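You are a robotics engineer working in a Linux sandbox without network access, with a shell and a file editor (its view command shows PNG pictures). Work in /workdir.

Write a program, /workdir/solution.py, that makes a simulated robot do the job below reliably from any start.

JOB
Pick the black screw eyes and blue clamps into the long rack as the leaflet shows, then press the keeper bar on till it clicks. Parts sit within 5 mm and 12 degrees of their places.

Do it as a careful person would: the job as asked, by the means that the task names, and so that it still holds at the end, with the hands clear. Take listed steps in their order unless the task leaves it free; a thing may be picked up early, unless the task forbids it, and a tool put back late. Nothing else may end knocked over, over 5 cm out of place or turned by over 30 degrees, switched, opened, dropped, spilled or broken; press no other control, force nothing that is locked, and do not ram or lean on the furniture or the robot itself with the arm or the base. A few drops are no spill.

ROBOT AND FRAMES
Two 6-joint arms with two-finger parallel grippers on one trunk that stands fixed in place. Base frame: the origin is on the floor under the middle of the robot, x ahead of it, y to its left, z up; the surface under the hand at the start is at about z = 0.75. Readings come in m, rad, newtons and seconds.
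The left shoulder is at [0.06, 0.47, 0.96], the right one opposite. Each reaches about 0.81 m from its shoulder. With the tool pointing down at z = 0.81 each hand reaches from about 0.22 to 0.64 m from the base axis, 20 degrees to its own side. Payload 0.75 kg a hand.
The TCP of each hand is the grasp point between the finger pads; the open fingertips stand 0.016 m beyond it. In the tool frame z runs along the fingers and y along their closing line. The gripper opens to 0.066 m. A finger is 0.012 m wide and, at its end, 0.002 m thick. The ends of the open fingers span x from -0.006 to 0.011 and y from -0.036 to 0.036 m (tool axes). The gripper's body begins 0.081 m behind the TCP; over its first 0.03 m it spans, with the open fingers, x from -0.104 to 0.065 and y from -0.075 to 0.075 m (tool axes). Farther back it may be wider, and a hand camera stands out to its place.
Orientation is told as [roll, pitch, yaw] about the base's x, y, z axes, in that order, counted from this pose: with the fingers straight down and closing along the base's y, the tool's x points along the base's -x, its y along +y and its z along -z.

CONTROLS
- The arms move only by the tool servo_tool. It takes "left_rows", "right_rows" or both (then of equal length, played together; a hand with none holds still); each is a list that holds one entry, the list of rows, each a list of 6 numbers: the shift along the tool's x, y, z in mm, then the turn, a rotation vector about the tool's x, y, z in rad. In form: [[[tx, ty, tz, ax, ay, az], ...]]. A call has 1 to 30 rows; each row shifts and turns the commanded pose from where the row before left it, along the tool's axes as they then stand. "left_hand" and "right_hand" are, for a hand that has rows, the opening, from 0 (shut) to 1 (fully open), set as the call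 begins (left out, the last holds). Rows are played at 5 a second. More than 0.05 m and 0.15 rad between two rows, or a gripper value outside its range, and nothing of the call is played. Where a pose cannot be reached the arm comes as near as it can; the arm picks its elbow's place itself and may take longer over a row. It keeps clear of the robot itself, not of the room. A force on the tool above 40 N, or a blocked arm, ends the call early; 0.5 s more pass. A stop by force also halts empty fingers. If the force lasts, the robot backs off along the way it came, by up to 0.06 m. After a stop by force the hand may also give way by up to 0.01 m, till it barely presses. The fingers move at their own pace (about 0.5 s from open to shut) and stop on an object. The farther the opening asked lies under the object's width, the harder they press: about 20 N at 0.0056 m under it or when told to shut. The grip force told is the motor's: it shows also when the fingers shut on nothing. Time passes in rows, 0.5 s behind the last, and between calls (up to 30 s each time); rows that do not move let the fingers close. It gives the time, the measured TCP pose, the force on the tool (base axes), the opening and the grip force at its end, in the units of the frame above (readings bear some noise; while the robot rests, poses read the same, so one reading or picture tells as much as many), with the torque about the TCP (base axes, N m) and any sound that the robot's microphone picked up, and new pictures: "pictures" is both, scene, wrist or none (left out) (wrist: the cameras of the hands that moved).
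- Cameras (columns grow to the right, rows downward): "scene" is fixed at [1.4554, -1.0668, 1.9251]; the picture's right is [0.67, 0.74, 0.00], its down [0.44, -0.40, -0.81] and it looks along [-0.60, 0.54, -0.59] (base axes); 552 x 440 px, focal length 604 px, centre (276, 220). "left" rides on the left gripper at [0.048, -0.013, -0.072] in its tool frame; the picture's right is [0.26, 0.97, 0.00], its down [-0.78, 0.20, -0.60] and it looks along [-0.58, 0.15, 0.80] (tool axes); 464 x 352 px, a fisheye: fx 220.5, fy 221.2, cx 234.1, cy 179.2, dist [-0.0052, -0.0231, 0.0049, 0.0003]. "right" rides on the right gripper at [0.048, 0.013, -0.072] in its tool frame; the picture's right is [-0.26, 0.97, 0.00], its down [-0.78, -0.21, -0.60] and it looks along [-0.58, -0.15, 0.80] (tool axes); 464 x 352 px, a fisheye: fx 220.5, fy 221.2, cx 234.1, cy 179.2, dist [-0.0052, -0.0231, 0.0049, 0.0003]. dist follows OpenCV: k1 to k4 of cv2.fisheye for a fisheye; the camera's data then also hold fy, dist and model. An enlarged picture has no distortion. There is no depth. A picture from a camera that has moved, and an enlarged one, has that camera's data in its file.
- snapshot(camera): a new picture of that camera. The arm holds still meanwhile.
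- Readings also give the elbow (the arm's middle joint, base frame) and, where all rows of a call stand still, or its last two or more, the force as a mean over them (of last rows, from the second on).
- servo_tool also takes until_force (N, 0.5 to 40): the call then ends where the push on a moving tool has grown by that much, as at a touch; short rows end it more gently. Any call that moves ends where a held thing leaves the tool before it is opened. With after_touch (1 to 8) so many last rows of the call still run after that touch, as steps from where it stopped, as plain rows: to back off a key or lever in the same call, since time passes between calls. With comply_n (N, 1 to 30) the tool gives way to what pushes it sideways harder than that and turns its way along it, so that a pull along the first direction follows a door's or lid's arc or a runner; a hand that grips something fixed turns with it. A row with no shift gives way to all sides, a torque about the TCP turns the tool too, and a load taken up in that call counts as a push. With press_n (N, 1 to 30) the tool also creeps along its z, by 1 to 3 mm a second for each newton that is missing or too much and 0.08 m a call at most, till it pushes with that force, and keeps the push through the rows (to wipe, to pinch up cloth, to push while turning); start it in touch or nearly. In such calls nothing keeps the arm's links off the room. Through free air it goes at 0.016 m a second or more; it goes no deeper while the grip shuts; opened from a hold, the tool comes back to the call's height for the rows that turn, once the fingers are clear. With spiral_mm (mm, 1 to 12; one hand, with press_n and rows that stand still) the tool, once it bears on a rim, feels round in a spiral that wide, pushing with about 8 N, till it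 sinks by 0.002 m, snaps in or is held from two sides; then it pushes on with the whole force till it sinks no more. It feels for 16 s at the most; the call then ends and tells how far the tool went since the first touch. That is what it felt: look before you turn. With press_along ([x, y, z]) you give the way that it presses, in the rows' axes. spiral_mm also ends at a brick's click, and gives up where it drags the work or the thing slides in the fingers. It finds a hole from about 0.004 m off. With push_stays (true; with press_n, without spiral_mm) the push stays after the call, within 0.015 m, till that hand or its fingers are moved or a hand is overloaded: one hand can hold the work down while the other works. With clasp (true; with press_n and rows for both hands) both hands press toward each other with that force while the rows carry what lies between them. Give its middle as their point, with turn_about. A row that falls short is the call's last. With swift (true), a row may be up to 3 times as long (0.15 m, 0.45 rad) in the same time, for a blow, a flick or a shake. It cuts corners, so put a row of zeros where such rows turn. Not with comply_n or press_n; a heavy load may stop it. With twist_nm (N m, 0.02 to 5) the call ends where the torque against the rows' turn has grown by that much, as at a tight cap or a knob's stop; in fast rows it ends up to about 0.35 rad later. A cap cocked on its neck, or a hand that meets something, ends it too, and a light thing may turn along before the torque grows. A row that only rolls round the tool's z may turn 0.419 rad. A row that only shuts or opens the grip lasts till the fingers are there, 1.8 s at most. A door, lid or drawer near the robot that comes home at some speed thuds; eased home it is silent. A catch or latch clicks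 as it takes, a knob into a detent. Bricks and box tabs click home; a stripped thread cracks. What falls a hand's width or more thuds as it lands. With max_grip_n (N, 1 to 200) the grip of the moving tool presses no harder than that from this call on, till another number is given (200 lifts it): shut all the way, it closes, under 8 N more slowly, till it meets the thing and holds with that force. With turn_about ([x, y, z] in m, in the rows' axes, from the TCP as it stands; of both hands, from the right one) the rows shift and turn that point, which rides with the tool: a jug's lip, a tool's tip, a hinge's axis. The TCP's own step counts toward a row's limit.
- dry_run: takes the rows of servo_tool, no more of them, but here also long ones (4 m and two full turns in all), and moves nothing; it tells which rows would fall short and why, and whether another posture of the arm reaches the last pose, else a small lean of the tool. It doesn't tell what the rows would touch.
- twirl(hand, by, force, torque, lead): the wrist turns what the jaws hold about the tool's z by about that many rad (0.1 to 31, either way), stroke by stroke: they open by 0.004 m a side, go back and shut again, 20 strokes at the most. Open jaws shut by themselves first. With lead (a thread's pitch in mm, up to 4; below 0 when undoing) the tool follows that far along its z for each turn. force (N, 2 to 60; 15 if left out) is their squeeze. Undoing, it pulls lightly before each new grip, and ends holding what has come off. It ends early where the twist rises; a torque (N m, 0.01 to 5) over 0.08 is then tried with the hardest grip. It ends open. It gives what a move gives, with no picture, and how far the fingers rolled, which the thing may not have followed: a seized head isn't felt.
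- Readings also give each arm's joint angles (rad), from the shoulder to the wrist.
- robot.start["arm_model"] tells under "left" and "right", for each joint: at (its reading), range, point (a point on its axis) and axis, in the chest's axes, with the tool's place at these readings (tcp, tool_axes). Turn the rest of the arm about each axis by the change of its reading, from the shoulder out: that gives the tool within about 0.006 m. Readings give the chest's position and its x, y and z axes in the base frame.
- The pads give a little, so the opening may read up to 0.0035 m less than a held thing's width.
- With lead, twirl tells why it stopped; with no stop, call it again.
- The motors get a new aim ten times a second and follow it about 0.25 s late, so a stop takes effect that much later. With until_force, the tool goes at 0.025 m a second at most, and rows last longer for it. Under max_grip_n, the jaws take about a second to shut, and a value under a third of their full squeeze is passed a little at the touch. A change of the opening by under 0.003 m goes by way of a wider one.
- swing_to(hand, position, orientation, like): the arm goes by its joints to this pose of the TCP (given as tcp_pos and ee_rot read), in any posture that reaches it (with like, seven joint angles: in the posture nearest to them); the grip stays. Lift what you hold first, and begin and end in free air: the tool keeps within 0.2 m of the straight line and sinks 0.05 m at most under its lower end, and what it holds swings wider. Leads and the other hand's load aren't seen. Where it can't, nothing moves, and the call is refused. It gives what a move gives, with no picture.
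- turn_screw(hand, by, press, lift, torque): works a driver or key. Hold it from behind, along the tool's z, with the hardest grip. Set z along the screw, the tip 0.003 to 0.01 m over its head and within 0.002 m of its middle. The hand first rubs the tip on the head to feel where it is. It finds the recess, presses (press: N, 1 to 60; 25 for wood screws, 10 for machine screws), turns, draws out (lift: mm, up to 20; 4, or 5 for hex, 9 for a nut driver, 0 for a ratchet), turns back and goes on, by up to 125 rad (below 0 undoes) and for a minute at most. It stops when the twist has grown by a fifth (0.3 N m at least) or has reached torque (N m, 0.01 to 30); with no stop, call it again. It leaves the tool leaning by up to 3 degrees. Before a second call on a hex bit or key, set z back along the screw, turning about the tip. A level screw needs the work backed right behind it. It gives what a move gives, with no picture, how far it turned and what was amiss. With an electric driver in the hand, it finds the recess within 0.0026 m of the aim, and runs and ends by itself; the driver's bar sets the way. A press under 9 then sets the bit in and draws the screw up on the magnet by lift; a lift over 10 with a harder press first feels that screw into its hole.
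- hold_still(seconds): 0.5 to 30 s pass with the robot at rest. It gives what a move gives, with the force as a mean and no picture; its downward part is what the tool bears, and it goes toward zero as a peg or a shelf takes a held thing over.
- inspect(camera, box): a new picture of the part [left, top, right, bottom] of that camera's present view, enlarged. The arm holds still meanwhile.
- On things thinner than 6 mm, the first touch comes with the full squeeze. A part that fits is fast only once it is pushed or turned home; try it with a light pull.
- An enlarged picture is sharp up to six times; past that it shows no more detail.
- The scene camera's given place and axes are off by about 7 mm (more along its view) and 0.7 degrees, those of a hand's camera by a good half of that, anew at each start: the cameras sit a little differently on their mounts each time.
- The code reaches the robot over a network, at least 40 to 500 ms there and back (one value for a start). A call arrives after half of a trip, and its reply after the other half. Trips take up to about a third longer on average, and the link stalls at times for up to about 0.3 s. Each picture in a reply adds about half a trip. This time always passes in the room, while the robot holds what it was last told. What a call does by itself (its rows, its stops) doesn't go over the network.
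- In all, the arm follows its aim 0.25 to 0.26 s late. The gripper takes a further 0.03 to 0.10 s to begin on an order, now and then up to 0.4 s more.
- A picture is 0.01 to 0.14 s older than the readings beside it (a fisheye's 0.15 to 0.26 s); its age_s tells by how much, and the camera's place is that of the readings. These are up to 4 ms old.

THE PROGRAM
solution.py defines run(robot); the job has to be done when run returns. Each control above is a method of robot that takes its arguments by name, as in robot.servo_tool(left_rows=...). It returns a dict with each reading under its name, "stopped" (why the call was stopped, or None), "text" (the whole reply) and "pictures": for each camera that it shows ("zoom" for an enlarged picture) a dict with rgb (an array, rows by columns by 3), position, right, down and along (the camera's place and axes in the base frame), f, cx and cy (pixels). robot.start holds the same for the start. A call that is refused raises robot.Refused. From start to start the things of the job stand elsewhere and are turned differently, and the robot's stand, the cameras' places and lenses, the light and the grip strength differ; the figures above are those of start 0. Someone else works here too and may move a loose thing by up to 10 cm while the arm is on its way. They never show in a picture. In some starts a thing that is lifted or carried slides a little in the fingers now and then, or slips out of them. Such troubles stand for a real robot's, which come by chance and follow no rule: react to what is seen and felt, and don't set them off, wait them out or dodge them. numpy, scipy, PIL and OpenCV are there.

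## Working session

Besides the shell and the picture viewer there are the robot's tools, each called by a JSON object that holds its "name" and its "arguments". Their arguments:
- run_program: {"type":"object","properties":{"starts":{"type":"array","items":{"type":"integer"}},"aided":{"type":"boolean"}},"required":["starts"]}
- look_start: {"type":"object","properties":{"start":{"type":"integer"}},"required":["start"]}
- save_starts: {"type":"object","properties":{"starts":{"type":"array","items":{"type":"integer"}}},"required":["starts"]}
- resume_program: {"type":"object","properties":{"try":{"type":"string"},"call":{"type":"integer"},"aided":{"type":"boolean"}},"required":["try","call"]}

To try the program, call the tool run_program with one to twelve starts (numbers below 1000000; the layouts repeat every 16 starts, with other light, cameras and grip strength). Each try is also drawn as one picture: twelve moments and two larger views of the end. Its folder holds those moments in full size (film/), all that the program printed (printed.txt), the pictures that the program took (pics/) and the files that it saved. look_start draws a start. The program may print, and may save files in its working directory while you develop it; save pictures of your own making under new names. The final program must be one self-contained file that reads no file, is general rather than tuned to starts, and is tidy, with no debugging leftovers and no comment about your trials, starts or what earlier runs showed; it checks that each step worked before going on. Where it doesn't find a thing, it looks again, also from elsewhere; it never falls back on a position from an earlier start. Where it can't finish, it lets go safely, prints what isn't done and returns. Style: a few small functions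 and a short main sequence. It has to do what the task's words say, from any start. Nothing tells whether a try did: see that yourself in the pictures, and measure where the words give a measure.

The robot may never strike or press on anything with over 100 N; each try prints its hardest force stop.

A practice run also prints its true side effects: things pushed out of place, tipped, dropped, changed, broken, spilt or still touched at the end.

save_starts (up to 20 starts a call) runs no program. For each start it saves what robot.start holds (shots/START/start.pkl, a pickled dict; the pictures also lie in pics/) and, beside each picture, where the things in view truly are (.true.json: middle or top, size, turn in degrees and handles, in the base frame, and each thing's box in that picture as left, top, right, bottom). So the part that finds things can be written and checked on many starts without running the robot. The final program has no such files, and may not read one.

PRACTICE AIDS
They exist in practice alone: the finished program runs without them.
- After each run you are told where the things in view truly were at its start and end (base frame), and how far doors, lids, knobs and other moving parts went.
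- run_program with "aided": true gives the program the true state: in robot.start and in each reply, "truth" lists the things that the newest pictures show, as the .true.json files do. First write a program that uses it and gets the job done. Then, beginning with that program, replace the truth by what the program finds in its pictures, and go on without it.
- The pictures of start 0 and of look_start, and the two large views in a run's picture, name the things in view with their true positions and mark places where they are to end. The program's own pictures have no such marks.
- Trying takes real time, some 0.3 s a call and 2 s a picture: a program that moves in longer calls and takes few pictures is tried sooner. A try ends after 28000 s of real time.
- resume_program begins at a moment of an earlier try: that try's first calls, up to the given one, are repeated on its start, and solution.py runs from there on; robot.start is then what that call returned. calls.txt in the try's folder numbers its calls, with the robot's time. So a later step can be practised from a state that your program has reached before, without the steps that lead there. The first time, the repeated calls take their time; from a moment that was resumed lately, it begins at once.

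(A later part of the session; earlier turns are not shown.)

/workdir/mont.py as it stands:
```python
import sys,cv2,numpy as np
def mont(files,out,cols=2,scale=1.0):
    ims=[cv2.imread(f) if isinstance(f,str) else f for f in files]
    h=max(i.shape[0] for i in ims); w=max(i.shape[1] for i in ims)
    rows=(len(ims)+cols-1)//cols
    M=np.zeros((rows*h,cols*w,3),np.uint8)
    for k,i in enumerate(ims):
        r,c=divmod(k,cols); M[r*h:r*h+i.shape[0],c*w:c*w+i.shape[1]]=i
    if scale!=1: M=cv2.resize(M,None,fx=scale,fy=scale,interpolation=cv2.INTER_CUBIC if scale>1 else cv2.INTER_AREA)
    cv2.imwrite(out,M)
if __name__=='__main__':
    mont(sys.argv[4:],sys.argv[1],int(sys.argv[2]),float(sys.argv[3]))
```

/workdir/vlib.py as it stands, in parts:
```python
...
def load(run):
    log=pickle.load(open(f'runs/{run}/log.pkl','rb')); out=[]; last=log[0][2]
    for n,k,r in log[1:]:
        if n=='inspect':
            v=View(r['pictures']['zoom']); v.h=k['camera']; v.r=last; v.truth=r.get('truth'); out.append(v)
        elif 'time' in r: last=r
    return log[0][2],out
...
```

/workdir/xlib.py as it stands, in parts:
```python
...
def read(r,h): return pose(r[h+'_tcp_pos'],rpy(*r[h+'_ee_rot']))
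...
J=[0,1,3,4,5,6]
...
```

View /workdir/tmp/a.png

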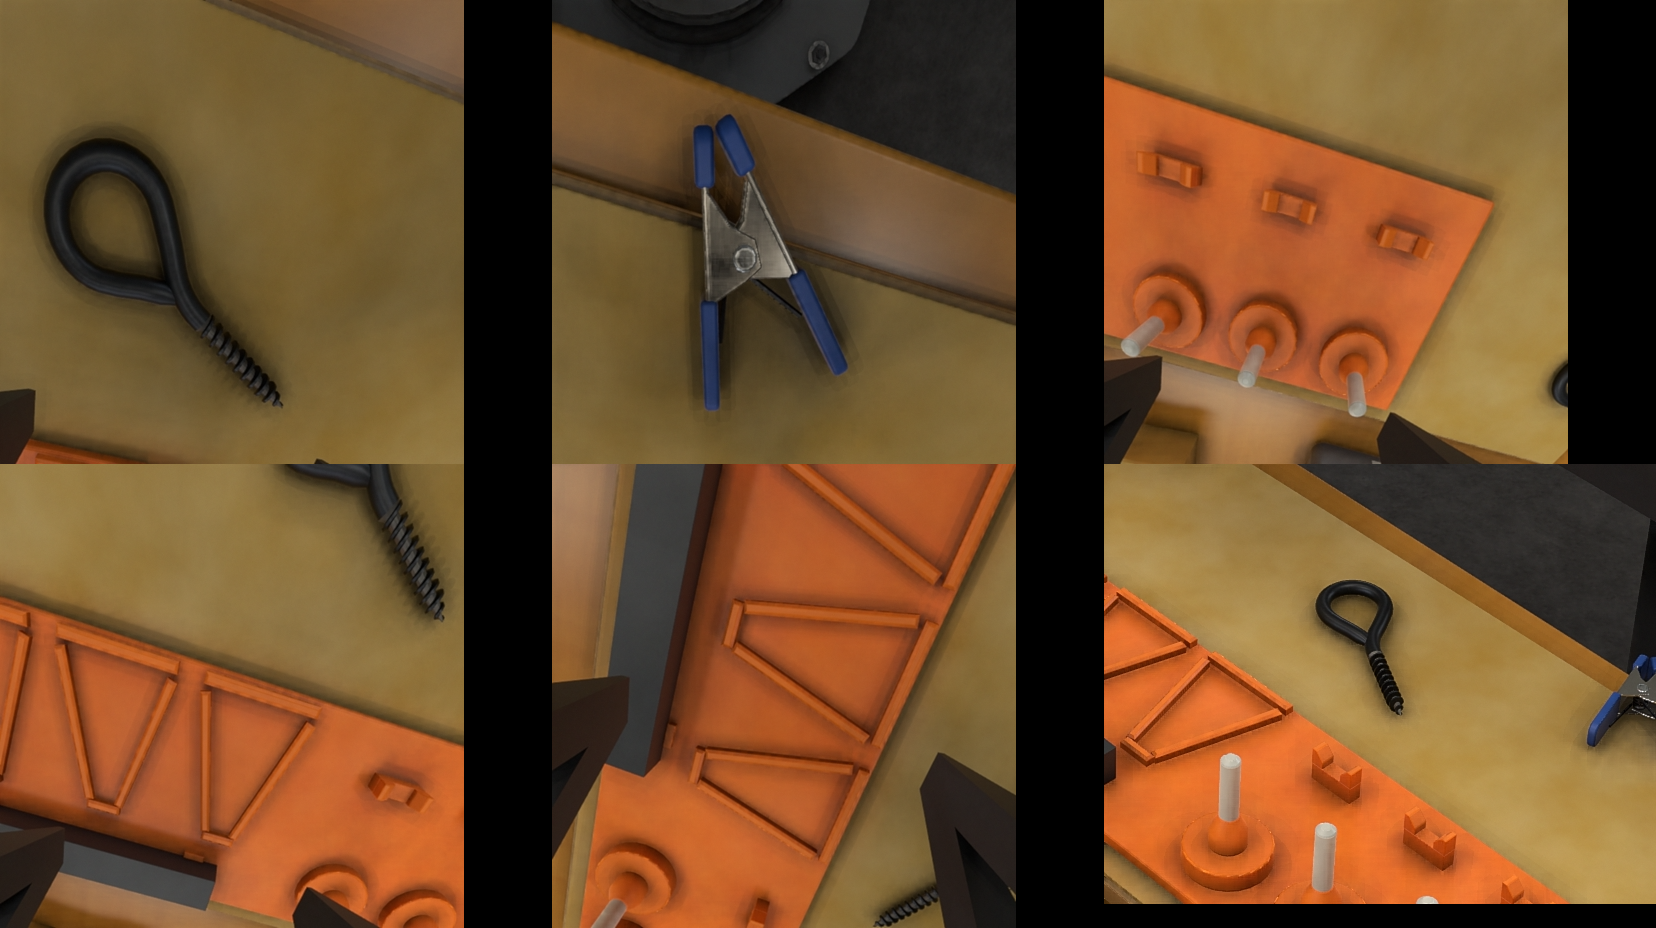

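```bash
cd /workdir; cat > lay.py <<'E'
import json,glob,numpy as np
def layout(k):
    seen={}
    for f in glob.glob(f'/workdir/shots/{k}/pics/*.true.json'):
        for t in json.load(open(f))['things']:
            seen[(t['name'],tuple(t['centre']))]=t
    return list(seen.values())
if __name__=='__main__':
  for k in range(16):
    L=layout(k); g=lambda n:[t for t in L if t['name']==n]
    s=lambda t:'(%d,%d,%d y%d t%d)'%(*[round(1000*v) for v in t['centre']],t.get('yaw',0),t.get('tilt',0))
    s2=lambda t:'(%d,%d y%d)'%(*[round(1000*v) for v in t['centre'][:2]],t.get('yaw',0))
    print(k,'R',*map(s2,g('peg rack')),'P',*map(s2,g('test pad')),'L',*map(s2,g('rack leaflet')),'B',*map(s2,g('keeper bar')))
    print('   E',*map(s,g('black screw eye')),' C',*map(s,g('blue spring clamp')))
E
python lay.py; ls tmp pics | head -60
```

```text
0 R (377,132 y-91) P (329,133 y-91) L (323,-424 y-86) B (412,51 y-91)
   E (321,417,764 y160 t1) (235,326,764 y9 t0) (292,32,764 y91 t0)  C (262,-141,767 y89 t0) (233,138,767 y0 t0) (408,-124,767 y-45 t0)
1 R (481,14 y-91) P (433,15 y-91) L B (515,-67 y-91)
   E (484,326,759 y-94 t9) (403,321,760 y107 t10) (398,155,764 y91 t0)  C (320,-165,767 y142 t0) (350,3,767 y72 t0) (444,-214,767 y-67 t0)
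2 R (488,30 y-90) P (440,30 y-90) L (450,-512 y-92) B (525,-50 y-90)
   E (496,362,753 y-5 t0) (333,153,766 y-24 t21) (375,-237,764 y16 t0)  C (474,-240,767 y-102 t0) (320,-58,764 y-150 t18) (533,-224,767 y67 t0)
3 R (388,130 y-90) P (340,130 y-90) L B (425,50 y-90)
   E (327,477,753 y49 t0) (300,339,764 y-174 t0) (229,17,764 y51 t17)  C (236,168,767 y169 t0) (207,109,752 y73 t90) (313,-106,767 y30 t0)
4 R (438,80 y-90) P (390,80 y-90) L (372,-460 y-85) B (474,0 y-90)
   E (260,114,753 y-86 t0) (306,209,764 y31 t0) (283,-100,764 y74 t0)  C (519,-114,756 y-101 t28) (334,283,767 y-162 t0) (295,-188,767 y47 t0)
5 R (427,170 y-88) P (379,169 y-88) L (373,-385 y-91) B (465,91 y-88)
   E (310,431,764 y106 t0) (301,307,764 y-67 t0) (281,59,764 y-47 t0)  C (412,-30,767 y22 t0) (292,-43,767 y5 t0) (343,-98,767 y150 t0)
6 R (488,30 y-90) P (440,30 y-90) L (446,-495 y-92) B (525,-50 y-90)
   E (481,258,764 y-15 t0) (330,217,764 y22 t17) (333,-91,765 y27 t21)  C (350,11,767 y15 t0) (440,390,756 y41 t0) (513,-220,767 y119 t0)
7 R (448,-74 y-87) P (390,-20 y-90) L (399,-563 y-92) B (523,-133 y-93)
   E (384,273,759 y155 t21) (295,161,764 y-100 t0) (332,-89,764 y75 t0)  C (342,-289,767 y-79 t0) (268,47,768 y-96 t90) (275,-138,764 y-79 t29)
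8 R (438,180 y-90) P (390,180 y-90) L (381,-387 y-92) B (475,100 y-90)
   E (441,449,764 y52 t0) (309,409,764 y-98 t0) (464,-95,764 y170 t0)  C (310,39,767 y-176 t0) (307,193,767 y34 t0) (358,-77,767 y-1 t0)
9 R (438,130 y-90) P (390,130 y-90) L (400,-419 y-94) B (475,50 y-90)
   E (332,256,764 y141 t0) (377,474,753 y6 t0) (307,86,764 y-47 t0)  C (417,-120,767 y-171 t0) (329,-92,767 y-90 t0) (487,-86,767 y-28 t0)
10 R (388,80 y-90) P (340,80 y-90) L B (425,0 y-90)
   E (381,308,764 y-15 t0) (297,290,764 y99 t0) (210,-90,753 y81 t0)  C (225,36,756 y-82 t0) (264,146,767 y-89 t0) (296,60,767 y-105 t0)
11 R (438,80 y-90) P (390,80 y-90) L B (475,0 y-90)
   E (431,425,753 y-37 t0) (327,223,764 y41 t0) (268,-15,758 y106 t44)  C (381,-167,767 y-69 t0) (254,355,756 y116 t26) (276,115,766 y-153 t22)
12 R (538,130 y-90) P (490,130 y-90) L (497,-423 y-99) B (575,50 y-90)
   E (414,116,764 y-21 t0) (391,301,764 y-98 t0) (488,-146,764 y-176 t0)  C (366,-98,752 y103 t90) (395,394,767 y7 t0) (513,-85,767 y-100 t0)
13 R (382,28 y-89) P (334,27 y-89) L B (419,-52 y-89)
   E (295,326,760 y56 t12) (272,227,764 y-10 t0) (275,-19,764 y123 t0)  C (415,-194,767 y100 t0) (377,234,767 y96 t0) (250,-137,767 y113 t0)
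14 R (421,5 y-89) P (373,4 y-89) L (383,-575 y-85) B (459,-75 y-89)
   E (339,288,763 y-88 t15) (414,281,764 y109 t0) (319,-6,764 y60 t0)  C (267,-175,767 y88 t0) (273,83,767 y-148 t0) (341,-228,767 y-47 t0)
15 R (388,77 y-91) P (340,30 y-90) L B (423,-50 y-90)
   E (290,302,764 y-170 t0) (277,172,764 y-94 t0) (225,-74,764 y-113 t0)  C (302,-112,767 y-2 t0) (389,291,767 y-1 t0) (246,-203,767 y103 t0)
pics:

tmp:
a.png
b.png
cal.pkl
res.pkl
sc0.png
sc1.png
sc2.png
sc3.png
```

```bash
cd /workdir; df -h . | tail -1; du -sh runs; python - <<'E'
import pickle,numpy as np,cv2
np.set_printoptions(suppress=True,linewidth=200,precision=3)
for k in range(16):
    s=pickle.load(open(f'shots/{k}/start.pkl','rb'))
    print(k,s['left_tcp_pos'],s['left_ee_rot'],s['right_tcp_pos'],s['right_ee_rot'],s['chest position'])
cal=pickle.load(open('tmp/cal.pkl','rb'))
for k,(y,W) in cal.items(): print(k,np.round(y[:24].reshape(4,6)*1000).astype(int).tolist(),y[27:])
log=pickle.load(open('runs/008_start14/log.pkl','rb'))
print(log[4][0], np.abs(log[4][2]['pictures']['zoom']['rgb'].astype(int)-cv2.imread('runs/008_start14/pics/004_zoom.png')[...,::-1]).max())
print({k:v for k,v in log[3][2].items() if k not in('truth',)})
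E
python mont.py tmp/a.png 3 1.0 runs/008_start14/pics/{088,092}_zoom.png runs/007_start8/pics/003_zoom.png shots/8/pics/000_right.png shots/8/pics/000_scene.png shots/7/pics/000_scene.png
```

```text
/dev/vda        252G  1.7G   80G   3% /
285M	runs
0 [0.3488, 0.2319, 1.0731] [0.014, 0.016, 0.0] [0.2776, -0.0826, 1.0494] [-0.017, 0.007, 0.005] [0.0001, 0.0, 0.96]
1 [0.3783, 0.1773, 1.0018] [0.014, 0.016, -0.002] [0.3324, -0.1177, 1.0001] [-0.016, 0.012, 0.005] [-0.0001, -0.0, 0.96]
2 [0.2799, 0.0725, 1.052] [0.021, 0.012, -0.005] [0.3717, -0.19, 1.0133] [-0.016, 0.016, 0.005] [0.0002, -0.0, 0.96]
3 [0.3247, 0.3425, 1.0239] [0.009, 0.017, -0.002] [0.3511, 0.0017, 0.9666] [-0.019, 0.014, 0.007] [-0.0, -0.0, 0.96]
4 [0.3961, 0.2334, 0.9957] [0.014, 0.017, -0.004] [0.3895, -0.1472, 0.9681] [-0.016, 0.016, 0.002] [0.0, -0.0, 0.9602]
5 [0.403, 0.3882, 1.0777] [0.004, 0.019, 0.0] [0.2873, -0.0126, 1.0436] [-0.021, 0.01, 0.007] [0.0001, -0.0, 0.9601]
6 [0.308, 0.1752, 1.0957] [0.014, 0.012, -0.002] [0.3347, -0.111, 0.9999] [-0.017, 0.01, 0.005] [-0.0, 0.0001, 0.9601]
7 [0.3489, 0.0502, 1.0196] [0.019, 0.014, -0.006] [0.3442, -0.2376, 1.0678] [-0.014, 0.016, 0.002] [-0.0001, -0.0, 0.9598]
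8 [0.3463, 0.4302, 1.0234] [0.004, 0.019, 0.0] [0.2853, 0.0228, 0.9667] [-0.021, 0.011, 0.007] [-0.0, -0.0, 0.9601]
9 [0.3761, 0.2506, 1.0111] [0.012, 0.018, -0.002] [0.3467, -0.0586, 0.9678] [-0.018, 0.014, 0.007] [-0.0, -0.0, 0.9601]
10 [0.3349, 0.2504, 1.0746] [0.012, 0.015, -0.003] [0.3488, -0.0455, 0.9674] [-0.019, 0.014, 0.005] [-0.0002, -0.0002, 0.96]
11 [0.4232, 0.2806, 1.0252] [0.01, 0.019, -0.004] [0.3475, -0.0522, 0.9906] [-0.018, 0.016, 0.009] [0.0001, -0.0001, 0.96]
12 [0.3746, 0.287, 1.0425] [0.009, 0.019, -0.004] [0.3468, -0.0598, 0.9921] [-0.017, 0.014, 0.007] [-0.0002, 0.0001, 0.96]
13 [0.3299, 0.1277, 1.0404] [0.017, 0.014, -0.006] [0.3929, -0.1379, 0.9687] [-0.014, 0.014, 0.005] [-0.0002, 0.0, 0.9601]
14 [0.2668, 0.1148, 1.0757] [0.019, 0.01, -0.003] [0.3547, -0.2206, 1.023] [-0.012, 0.014, 0.002] [-0.0002, -0.0, 0.96]
15 [0.3632, 0.2064, 1.0458] [0.014, 0.017, -0.004] [0.277, -0.0823, 1.0617] [-0.019, 0.01, 0.004] [-0.0001, -0.0, 0.9601]
('007_start14', 'left') [[-4, 12, -13, -3, 23, 10], [3, 0, -1, 8, -5, -2], [0, 11, -6, -75, -91, 3], [0, 6, 8, 7, 7, 0]] [-0.138  0.569  0.856  2.482 -0.076  0.033 -0.429 -0.003 -0.005  0.234  0.27 ]
('007_start14', 'right') [[2, -15, 7, -13, 18, 34], [2, 4, 6, 5, -4, -2], [0, -26, 44, -20, -204, -1], [-2, -1, 7, -1, 11, 0]] [ 0.382  0.474  0.543  2.234  0.214  0.154 -0.633 -0.001 -0.001  0.147  0.25 ]
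('007_start7', 'left') [[10, 35, -20, -44, 21, 21], [-5, 1, 1, -9, 9, 3], [0, 59, -38, -182, -142, 0], [-1, 23, 12, 13, 12, 1]] [-1.259 -0.304  1.108  2.28   0.397  0.214 -1.475 -0.006 -0.009  0.442  0.986]
('007_start7', 'right') [[8, 5, 8, -34, 13, -14], [0, -5, -2, 3, -6, -7], [0, 2, 20, -329, -162, -5], [-2, 0, 2, 20, 10, 0]] [-0.13  -0.758  1.051  1.823 -0.173 -0.168 -0.56   0.001  0.003  0.035  0.256]
('007_start8', 'left') [[29, -10, 13, -80, 16, 6], [-4, -5, -6, -1, 6, 5], [0, -27, 42, -72, -34, 0], [7, 3, 6, 6, 4, 1]] [ 0.977  2.338  1.473  2.906  0.14   0.258 -0.594  0.     0.001  0.045  0.276]
('007_start8', 'right') [[3, 29, -36, -18, 23, 42], [0, -2, -1, -2, -2, 1], [0, -2, 3, 28, -406, -2], [-6, 8, 20, 1, 29, -2]] [ 1.473  3.746  0.985  1.719  0.333  0.635  0.133  0.002  0.002 -0.28  -0.229]Traceback (most recent call last):
  File "<stdin>", line 9, in <module>
KeyError: 'zoom'
[ WARN:0@0.025] global loadsave.cpp:275 findDecoder imread_('runs/007_start8/pics/003_zoom.png'): can't open/read file: check file path/integrity
Traceback (most recent call last):
  File "/workdir/mont.py", line 12, in <module>
    mont(sys.argv[4:],sys.argv[1],int(sys.argv[2]),float(sys.argv[3]))
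    ~~~~^^^^^^^^^^^^^^^^^^^^^^^^^^^^^^^^^^^^^^^^^^^^^^^^^^^^^^^^^^^^^^
  File "/workdir/mont.py", line 4, in mont
    h=max(i.shape[0] for i in ims); w=max(i.shape[1] for i in ims)
  File "/workdir/mont.py", line 4, in <genexpr>
    h=max(i.shape[0] for i in ims); w=max(i.shape[1] for i in ims)
          ^^^^^^^
AttributeError: 'NoneType' object has no attribute 'shape'
```

View /workdir/tmp/a.png

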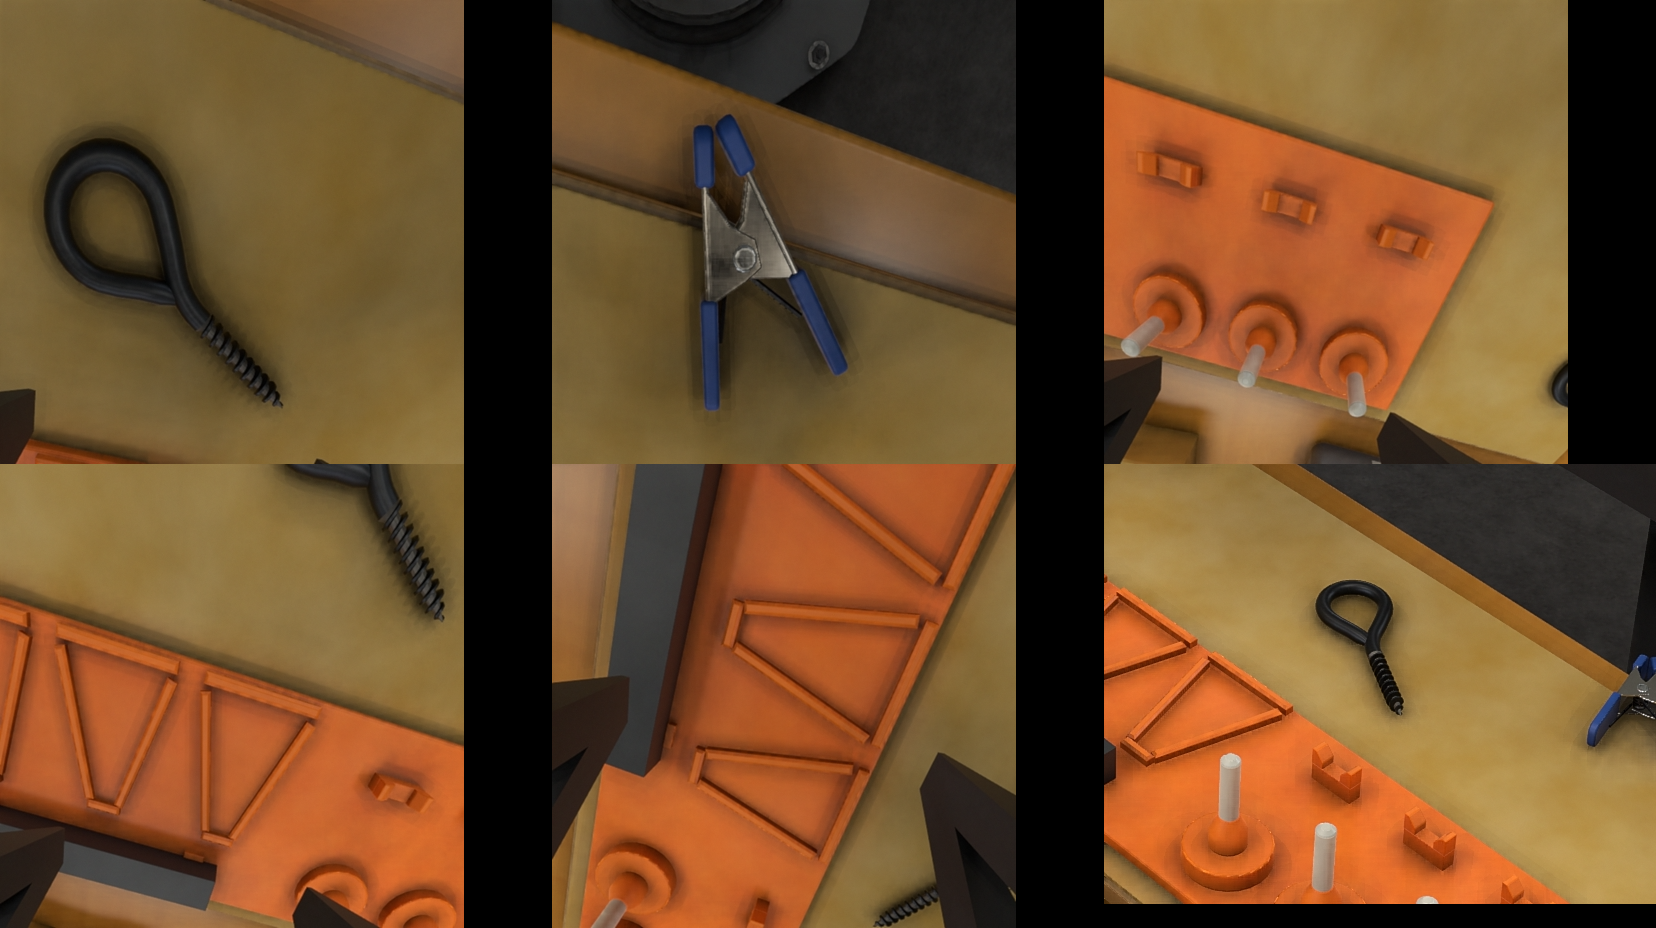

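```bash
cd /workdir; head -8 runs/008_start14/calls.txt | cut -c1-200; ls runs/007_start8/pics | head -12; python - <<'E'
import pickle,numpy as np,cv2
log=pickle.load(open('runs/008_start14/log.pkl','rb'))
print([l[0] for l in log[:8]])
print(np.abs(log[3][2]['pictures']['zoom']['rgb'].astype(int)-cv2.imread('runs/008_start14/pics/004_zoom.png')[...,::-1]).max())
print({k:v for k,v in log[2][2].items() if k not in('truth',)})
E
python mont.py tmp/a.png 3 1.0 runs/008_start14/pics/{088,092}_zoom.png runs/007_start8/pics/004_zoom.png shots/8/pics/000_right.png shots/8/pics/000_scene.png shots/7/pics/000_scene.png
```

```text
1 1.8 s servo_tool
2 5.1 s servo_tool
3 5.3 s inspect
4 7.8 s servo_tool
5 8.0 s inspect
6 12.4 s servo_tool
7 12.7 s inspect
8 15.7 s servo_tool
000_left.json
000_left.png
000_right.json
000_right.png
000_scene.json
000_scene.png
004_zoom.json
004_zoom.png
007_zoom.json
007_zoom.png
009_zoom.json
009_zoom.png
['start', 'servo_tool', 'servo_tool', 'inspect', 'servo_tool', 'inspect', 'servo_tool', 'inspect']
0
{'stopped': None, 'text': "time: 5.1\nleft_tcp_pos: [0.345, -0.0061, 0.8149]\nleft_ee_rot: [0.009, 0.003, -0.004]\nleft_contact_force: [-7.8, 11.9, 0.6]\nleft_mean force: [-8.43, 12.74, 0.75]\nleft_wrist_torque: [0.06, 0.1, 0.12]\nleft_gripper_width: 0.0661\nleft_grasp_force: 0.1\nleft_joint angles: [1.031, 0.887, 0.0, 0.984, 0.0, 1.281, 1.026]\nleft_elbow: [0.1987, 0.2387, 1.1064]\nright_tcp_pos: [0.2015, -0.2695, 1.0999]\nright_ee_rot: [-0.002, -0.005, 0.59]\nright_contact_force: [2.9, 3.8, 2.0]\nright_mean force: [3.75, 4.22, 2.93]\nright_wrist_torque: [0.11, -0.05, -0.07]\nright_gripper_width: 0.066\nright_grasp_force: 0.1\nright_joint angles: [0.958, -0.37, 0.0, 1.813, -0.002, 1.696, 0.367]\nright_elbow: [0.0321, -0.5132, 1.2585]\nleft joints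 allow a turn about the tool's z of: [4.014, -1.92]\nchest position: [-0.0002, -0.0, 0.96]\nchest axes: [[1.0, 0.0, 0.0], [0.0, 1.0, 0.0], [0.0, 0.0, 1.0]]", 'time': 5.1, 'left_tcp_pos': [0.345, -0.0061, 0.8149], 'left_ee_rot': [0.009, 0.003, -0.004], 'left_contact_force': [-7.8, 11.9, 0.6], 'left_mean force': [-8.43, 12.74, 0.75], 'left_wrist_torque': [0.06, 0.1, 0.12], 'left_gripper_width': 0.0661, 'left_grasp_force': 0.1, 'left_joint angles': [1.031, 0.887, 0.0, 0.984, 0.0, 1.281, 1.026], 'left_elbow': [0.1987, 0.2387, 1.1064], 'right_tcp_pos': [0.2015, -0.2695, 1.0999], 'right_ee_rot': [-0.002, -0.005, 0.59], 'right_contact_force': [2.9, 3.8, 2.0], 'right_mean force': [3.75, 4.22, 2.93], 'right_wrist_torque': [0.11, -0.05, -0.07], 'right_gripper_width': 0.066, 'right_grasp_force': 0.1, 'right_joint angles': [0.958, -0.37, 0.0, 1.813, -0.002, 1.696, 0.367], 'right_elbow': [0.0321, -0.5132, 1.2585], "left joints allow a turn about the tool's z of": [4.014, -1.92], 'chest position': [-0.0002, -0.0, 0.96], 'chest axes': [[1.0, 0.0, 0.0], [0.0, 1.0, 0.0], [0.0, 0.0, 1.0]], 'pictures': {}}
```

View /workdir/tmp/a.png

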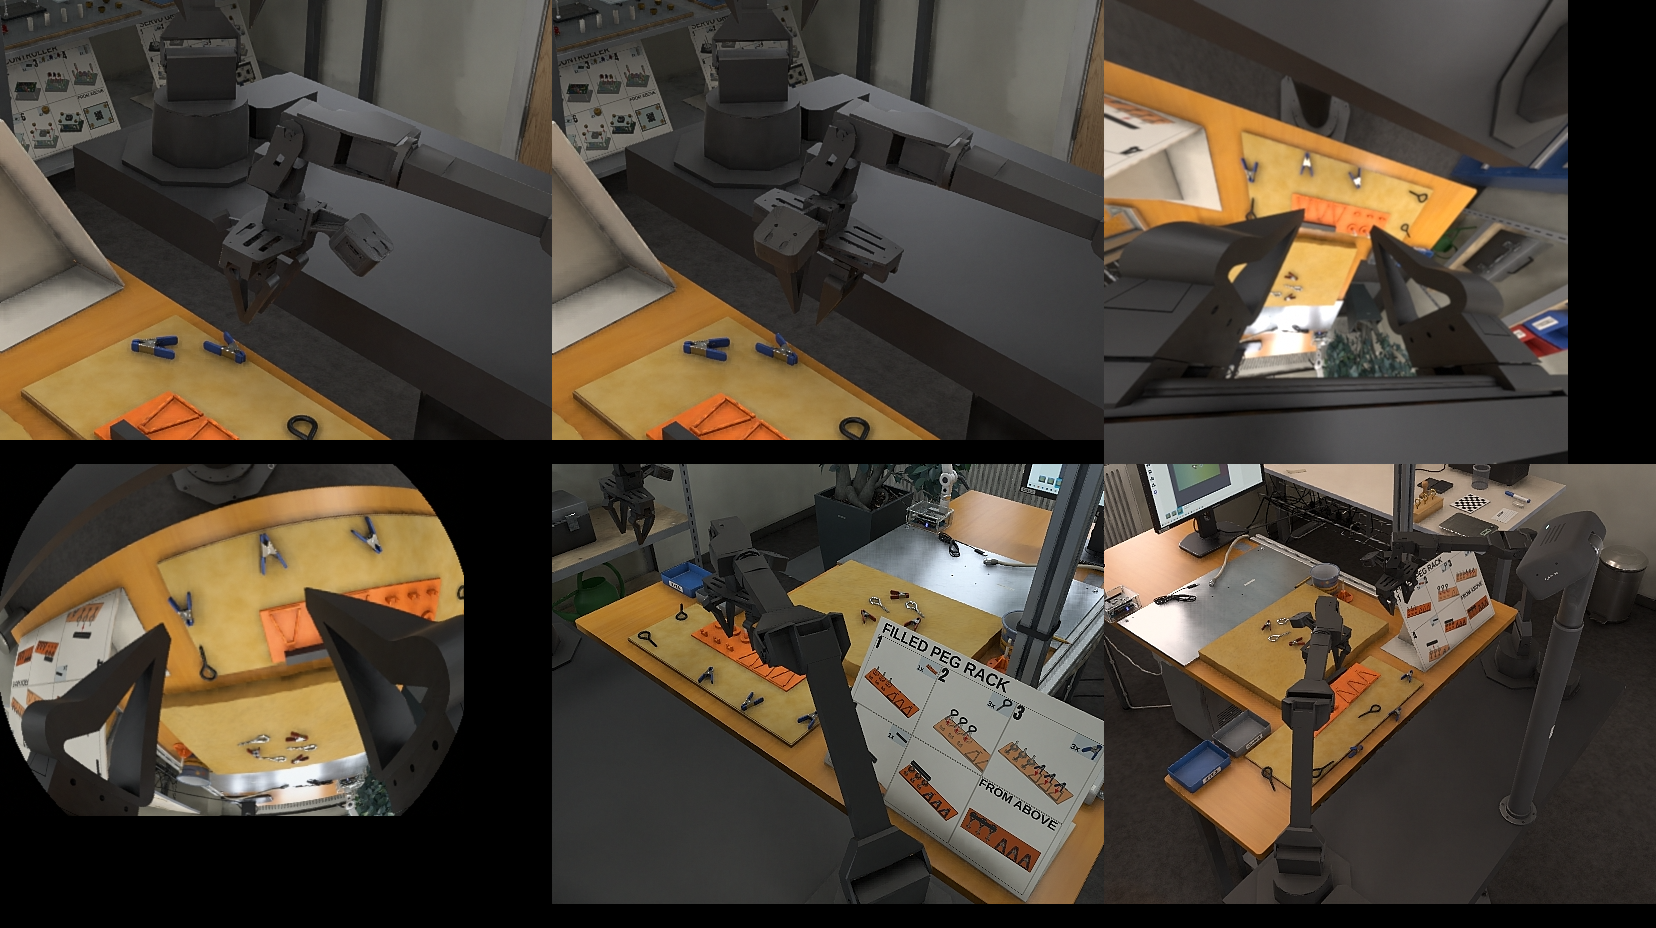

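```bash
mkdir -p /workdir/src; cd /workdir; cat > src/1_base.py <<'E'
"""Fill the peg rack: three black screw eyes, three blue clamps, then the keeper bar.

Lengths are in mm and poses are 4 x 4 matrices in the base frame. Things are located by
fitting their outlines to the hand cameras' pictures. The outlines of the rack and of the
fingers in the same pictures correct the arms' readings.
"""
import itertools
from dataclasses import dataclass, field

import cv2
import numpy as np
from numpy.linalg import inv, norm
from scipy.spatial.transform import Rotation

X, Y, Z = range(3)
TABLE_Z, PAD_Z, RACK_Z = 750, 761, 767
FULL_OPENING = 66


class Failed(Exception):
    """A step did not have the effect that it should have had."""


# ---------------------------------------------------------------- poses

def shift(x=0, y=0, z=0):
    place = np.stack(np.broadcast_arrays(x, y, z), -1)
    pose = np.tile(np.eye(4), place.shape[:-1] + (1, 1))
    pose[..., :3, 3] = place
    return pose


def turn(axis, angle):
    i, j = (axis + 1) % 3, (axis + 2) % 3
    pose = np.tile(np.eye(4), np.shape(angle) + (1, 1))
    pose[..., i, i] = pose[..., j, j] = np.cos(angle)
    pose[..., j, i], pose[..., i, j] = np.sin(angle), -np.sin(angle)
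    return pose


def twist(step):
    """The pose for a shift and a rotation vector."""
    pose = shift(*step[:3])
    pose[:3, :3] = Rotation.from_rotvec(step[3:]).as_matrix()
    return pose


def untwist(pose):
    return np.concatenate([pose[..., :3, 3], Rotation.from_matrix(pose[..., :3, :3]).as_rotvec()], -1)


def apply(pose, points):
    return np.atleast_2d(points) @ pose[..., :3, :3].swapaxes(-1, -2) + pose[..., None, :3, 3]


def unit(vector):
    return vector / np.maximum(norm(vector, axis=-1, keepdims=True), 1e-9)


def grid(*ranges):
    return np.array(list(itertools.product(*ranges)), float)


DOWN = turn(Y, np.pi)
E
cat > chk.py <<'E'
exec(open('src/1_base.py').read())
import pickle
np.set_printoptions(suppress=True,linewidth=200,precision=3)
UPPER,FORE,HAND=305.9,300,199.7
def solve(sh,tool):
    w=tool[...,:3,3]-HAND*tool[...,:3,2]-sh; d=norm(w,axis=-1)
    az=np.arctan2(w[...,1],w[...,0]); bend=np.arccos(np.clip((d**2-UPPER**2-FORE**2)/(2*UPPER*FORE),-1,1))
    lean=np.arccos(w[...,2]/d)-np.arctan2(FORE*np.sin(bend),UPPER+FORE*np.cos(bend))
    M=turn(Y,-lean-bend)@turn(Z,-az)@tool
    return np.stack([az,lean,bend,np.arctan2(M[...,1,2],M[...,0,2]),np.arccos(M[...,2,2]),np.arctan2(M[...,2,1],-M[...,2,0])],-1)
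log=pickle.load(open('runs/007_start8/log.pkl','rb'))
for h,s in (('left',1),('right',-1)):
    Q=[];J=[];Xs=[]
    for n,k,r in log:
        if 'time' in r:
            a,b,c=r[h+'_ee_rot']; T=shift(*np.array(r[h+'_tcp_pos'])*1000)@turn(Z,c)@turn(Y,b)@turn(X,a)@DOWN
            if h+'_rows' in k: Q.append(solve([60,470*s,960],T)); J.append(np.array(r[h+'_joint angles'])[[0,1,3,4,5,6]]*[-s,1,1,-s,1,-s])
        elif k.get('camera')==h:
            p=r['pictures']['zoom']; C=shift(*p['position']*1000); C[:3,:3]=np.c_[p['right'],p['down'],p['along']]; Xs.append(untwist(inv(T)@C))
    Q=np.array(Q);D=Q-np.array(J); print(D.mean(0),D.std(0)*1000); print(np.mean(Xs,0),np.std(Xs,0)*[1,1,1,1e3,1e3,1e3])
    for j in range(6):
        per=np.linspace(0.0007,0.004,200000); S=np.array([abs(np.exp(2j*np.pi*Q[:,j][None]/p[:,None]).mean(1)) for p in per.reshape(100,-1)]).ravel(); print(j,per[S.argmax()].round(5),S.max().round(2),end=' | ')
    print()
E
python chk.py
```

```text
[-0.     0.196 -0.196  0.    -0.    -0.001] [0.584 0.983 1.154 0.942 1.301 1.273]
[ 48.43  -12.816 -72.784  -0.544  -0.419   1.264] [0.435 0.396 0.171 0.855 1.051 0.686]
0 0.00071 0.43 | 1 0.00084 0.47 | 2 0.00138 0.48 | 3 0.00082 0.57 | 4 0.00135 0.55 | 5 0.00288 0.58 | 
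[-0.     0.195 -0.194 -0.    -0.001  0.001] [0.799 2.762 5.501 1.167 3.055 1.183]
[ 48.72   12.776 -73.811  -0.448  -0.582   1.758] [0.323 0.445 0.163 0.766 0.88  0.698]
0 0.00149 0.49 | 1 0.00116 0.48 | 2 0.00236 0.49 | 3 0.00278 0.5 | 4 0.00187 0.51 | 5 0.00223 0.55 | 
```

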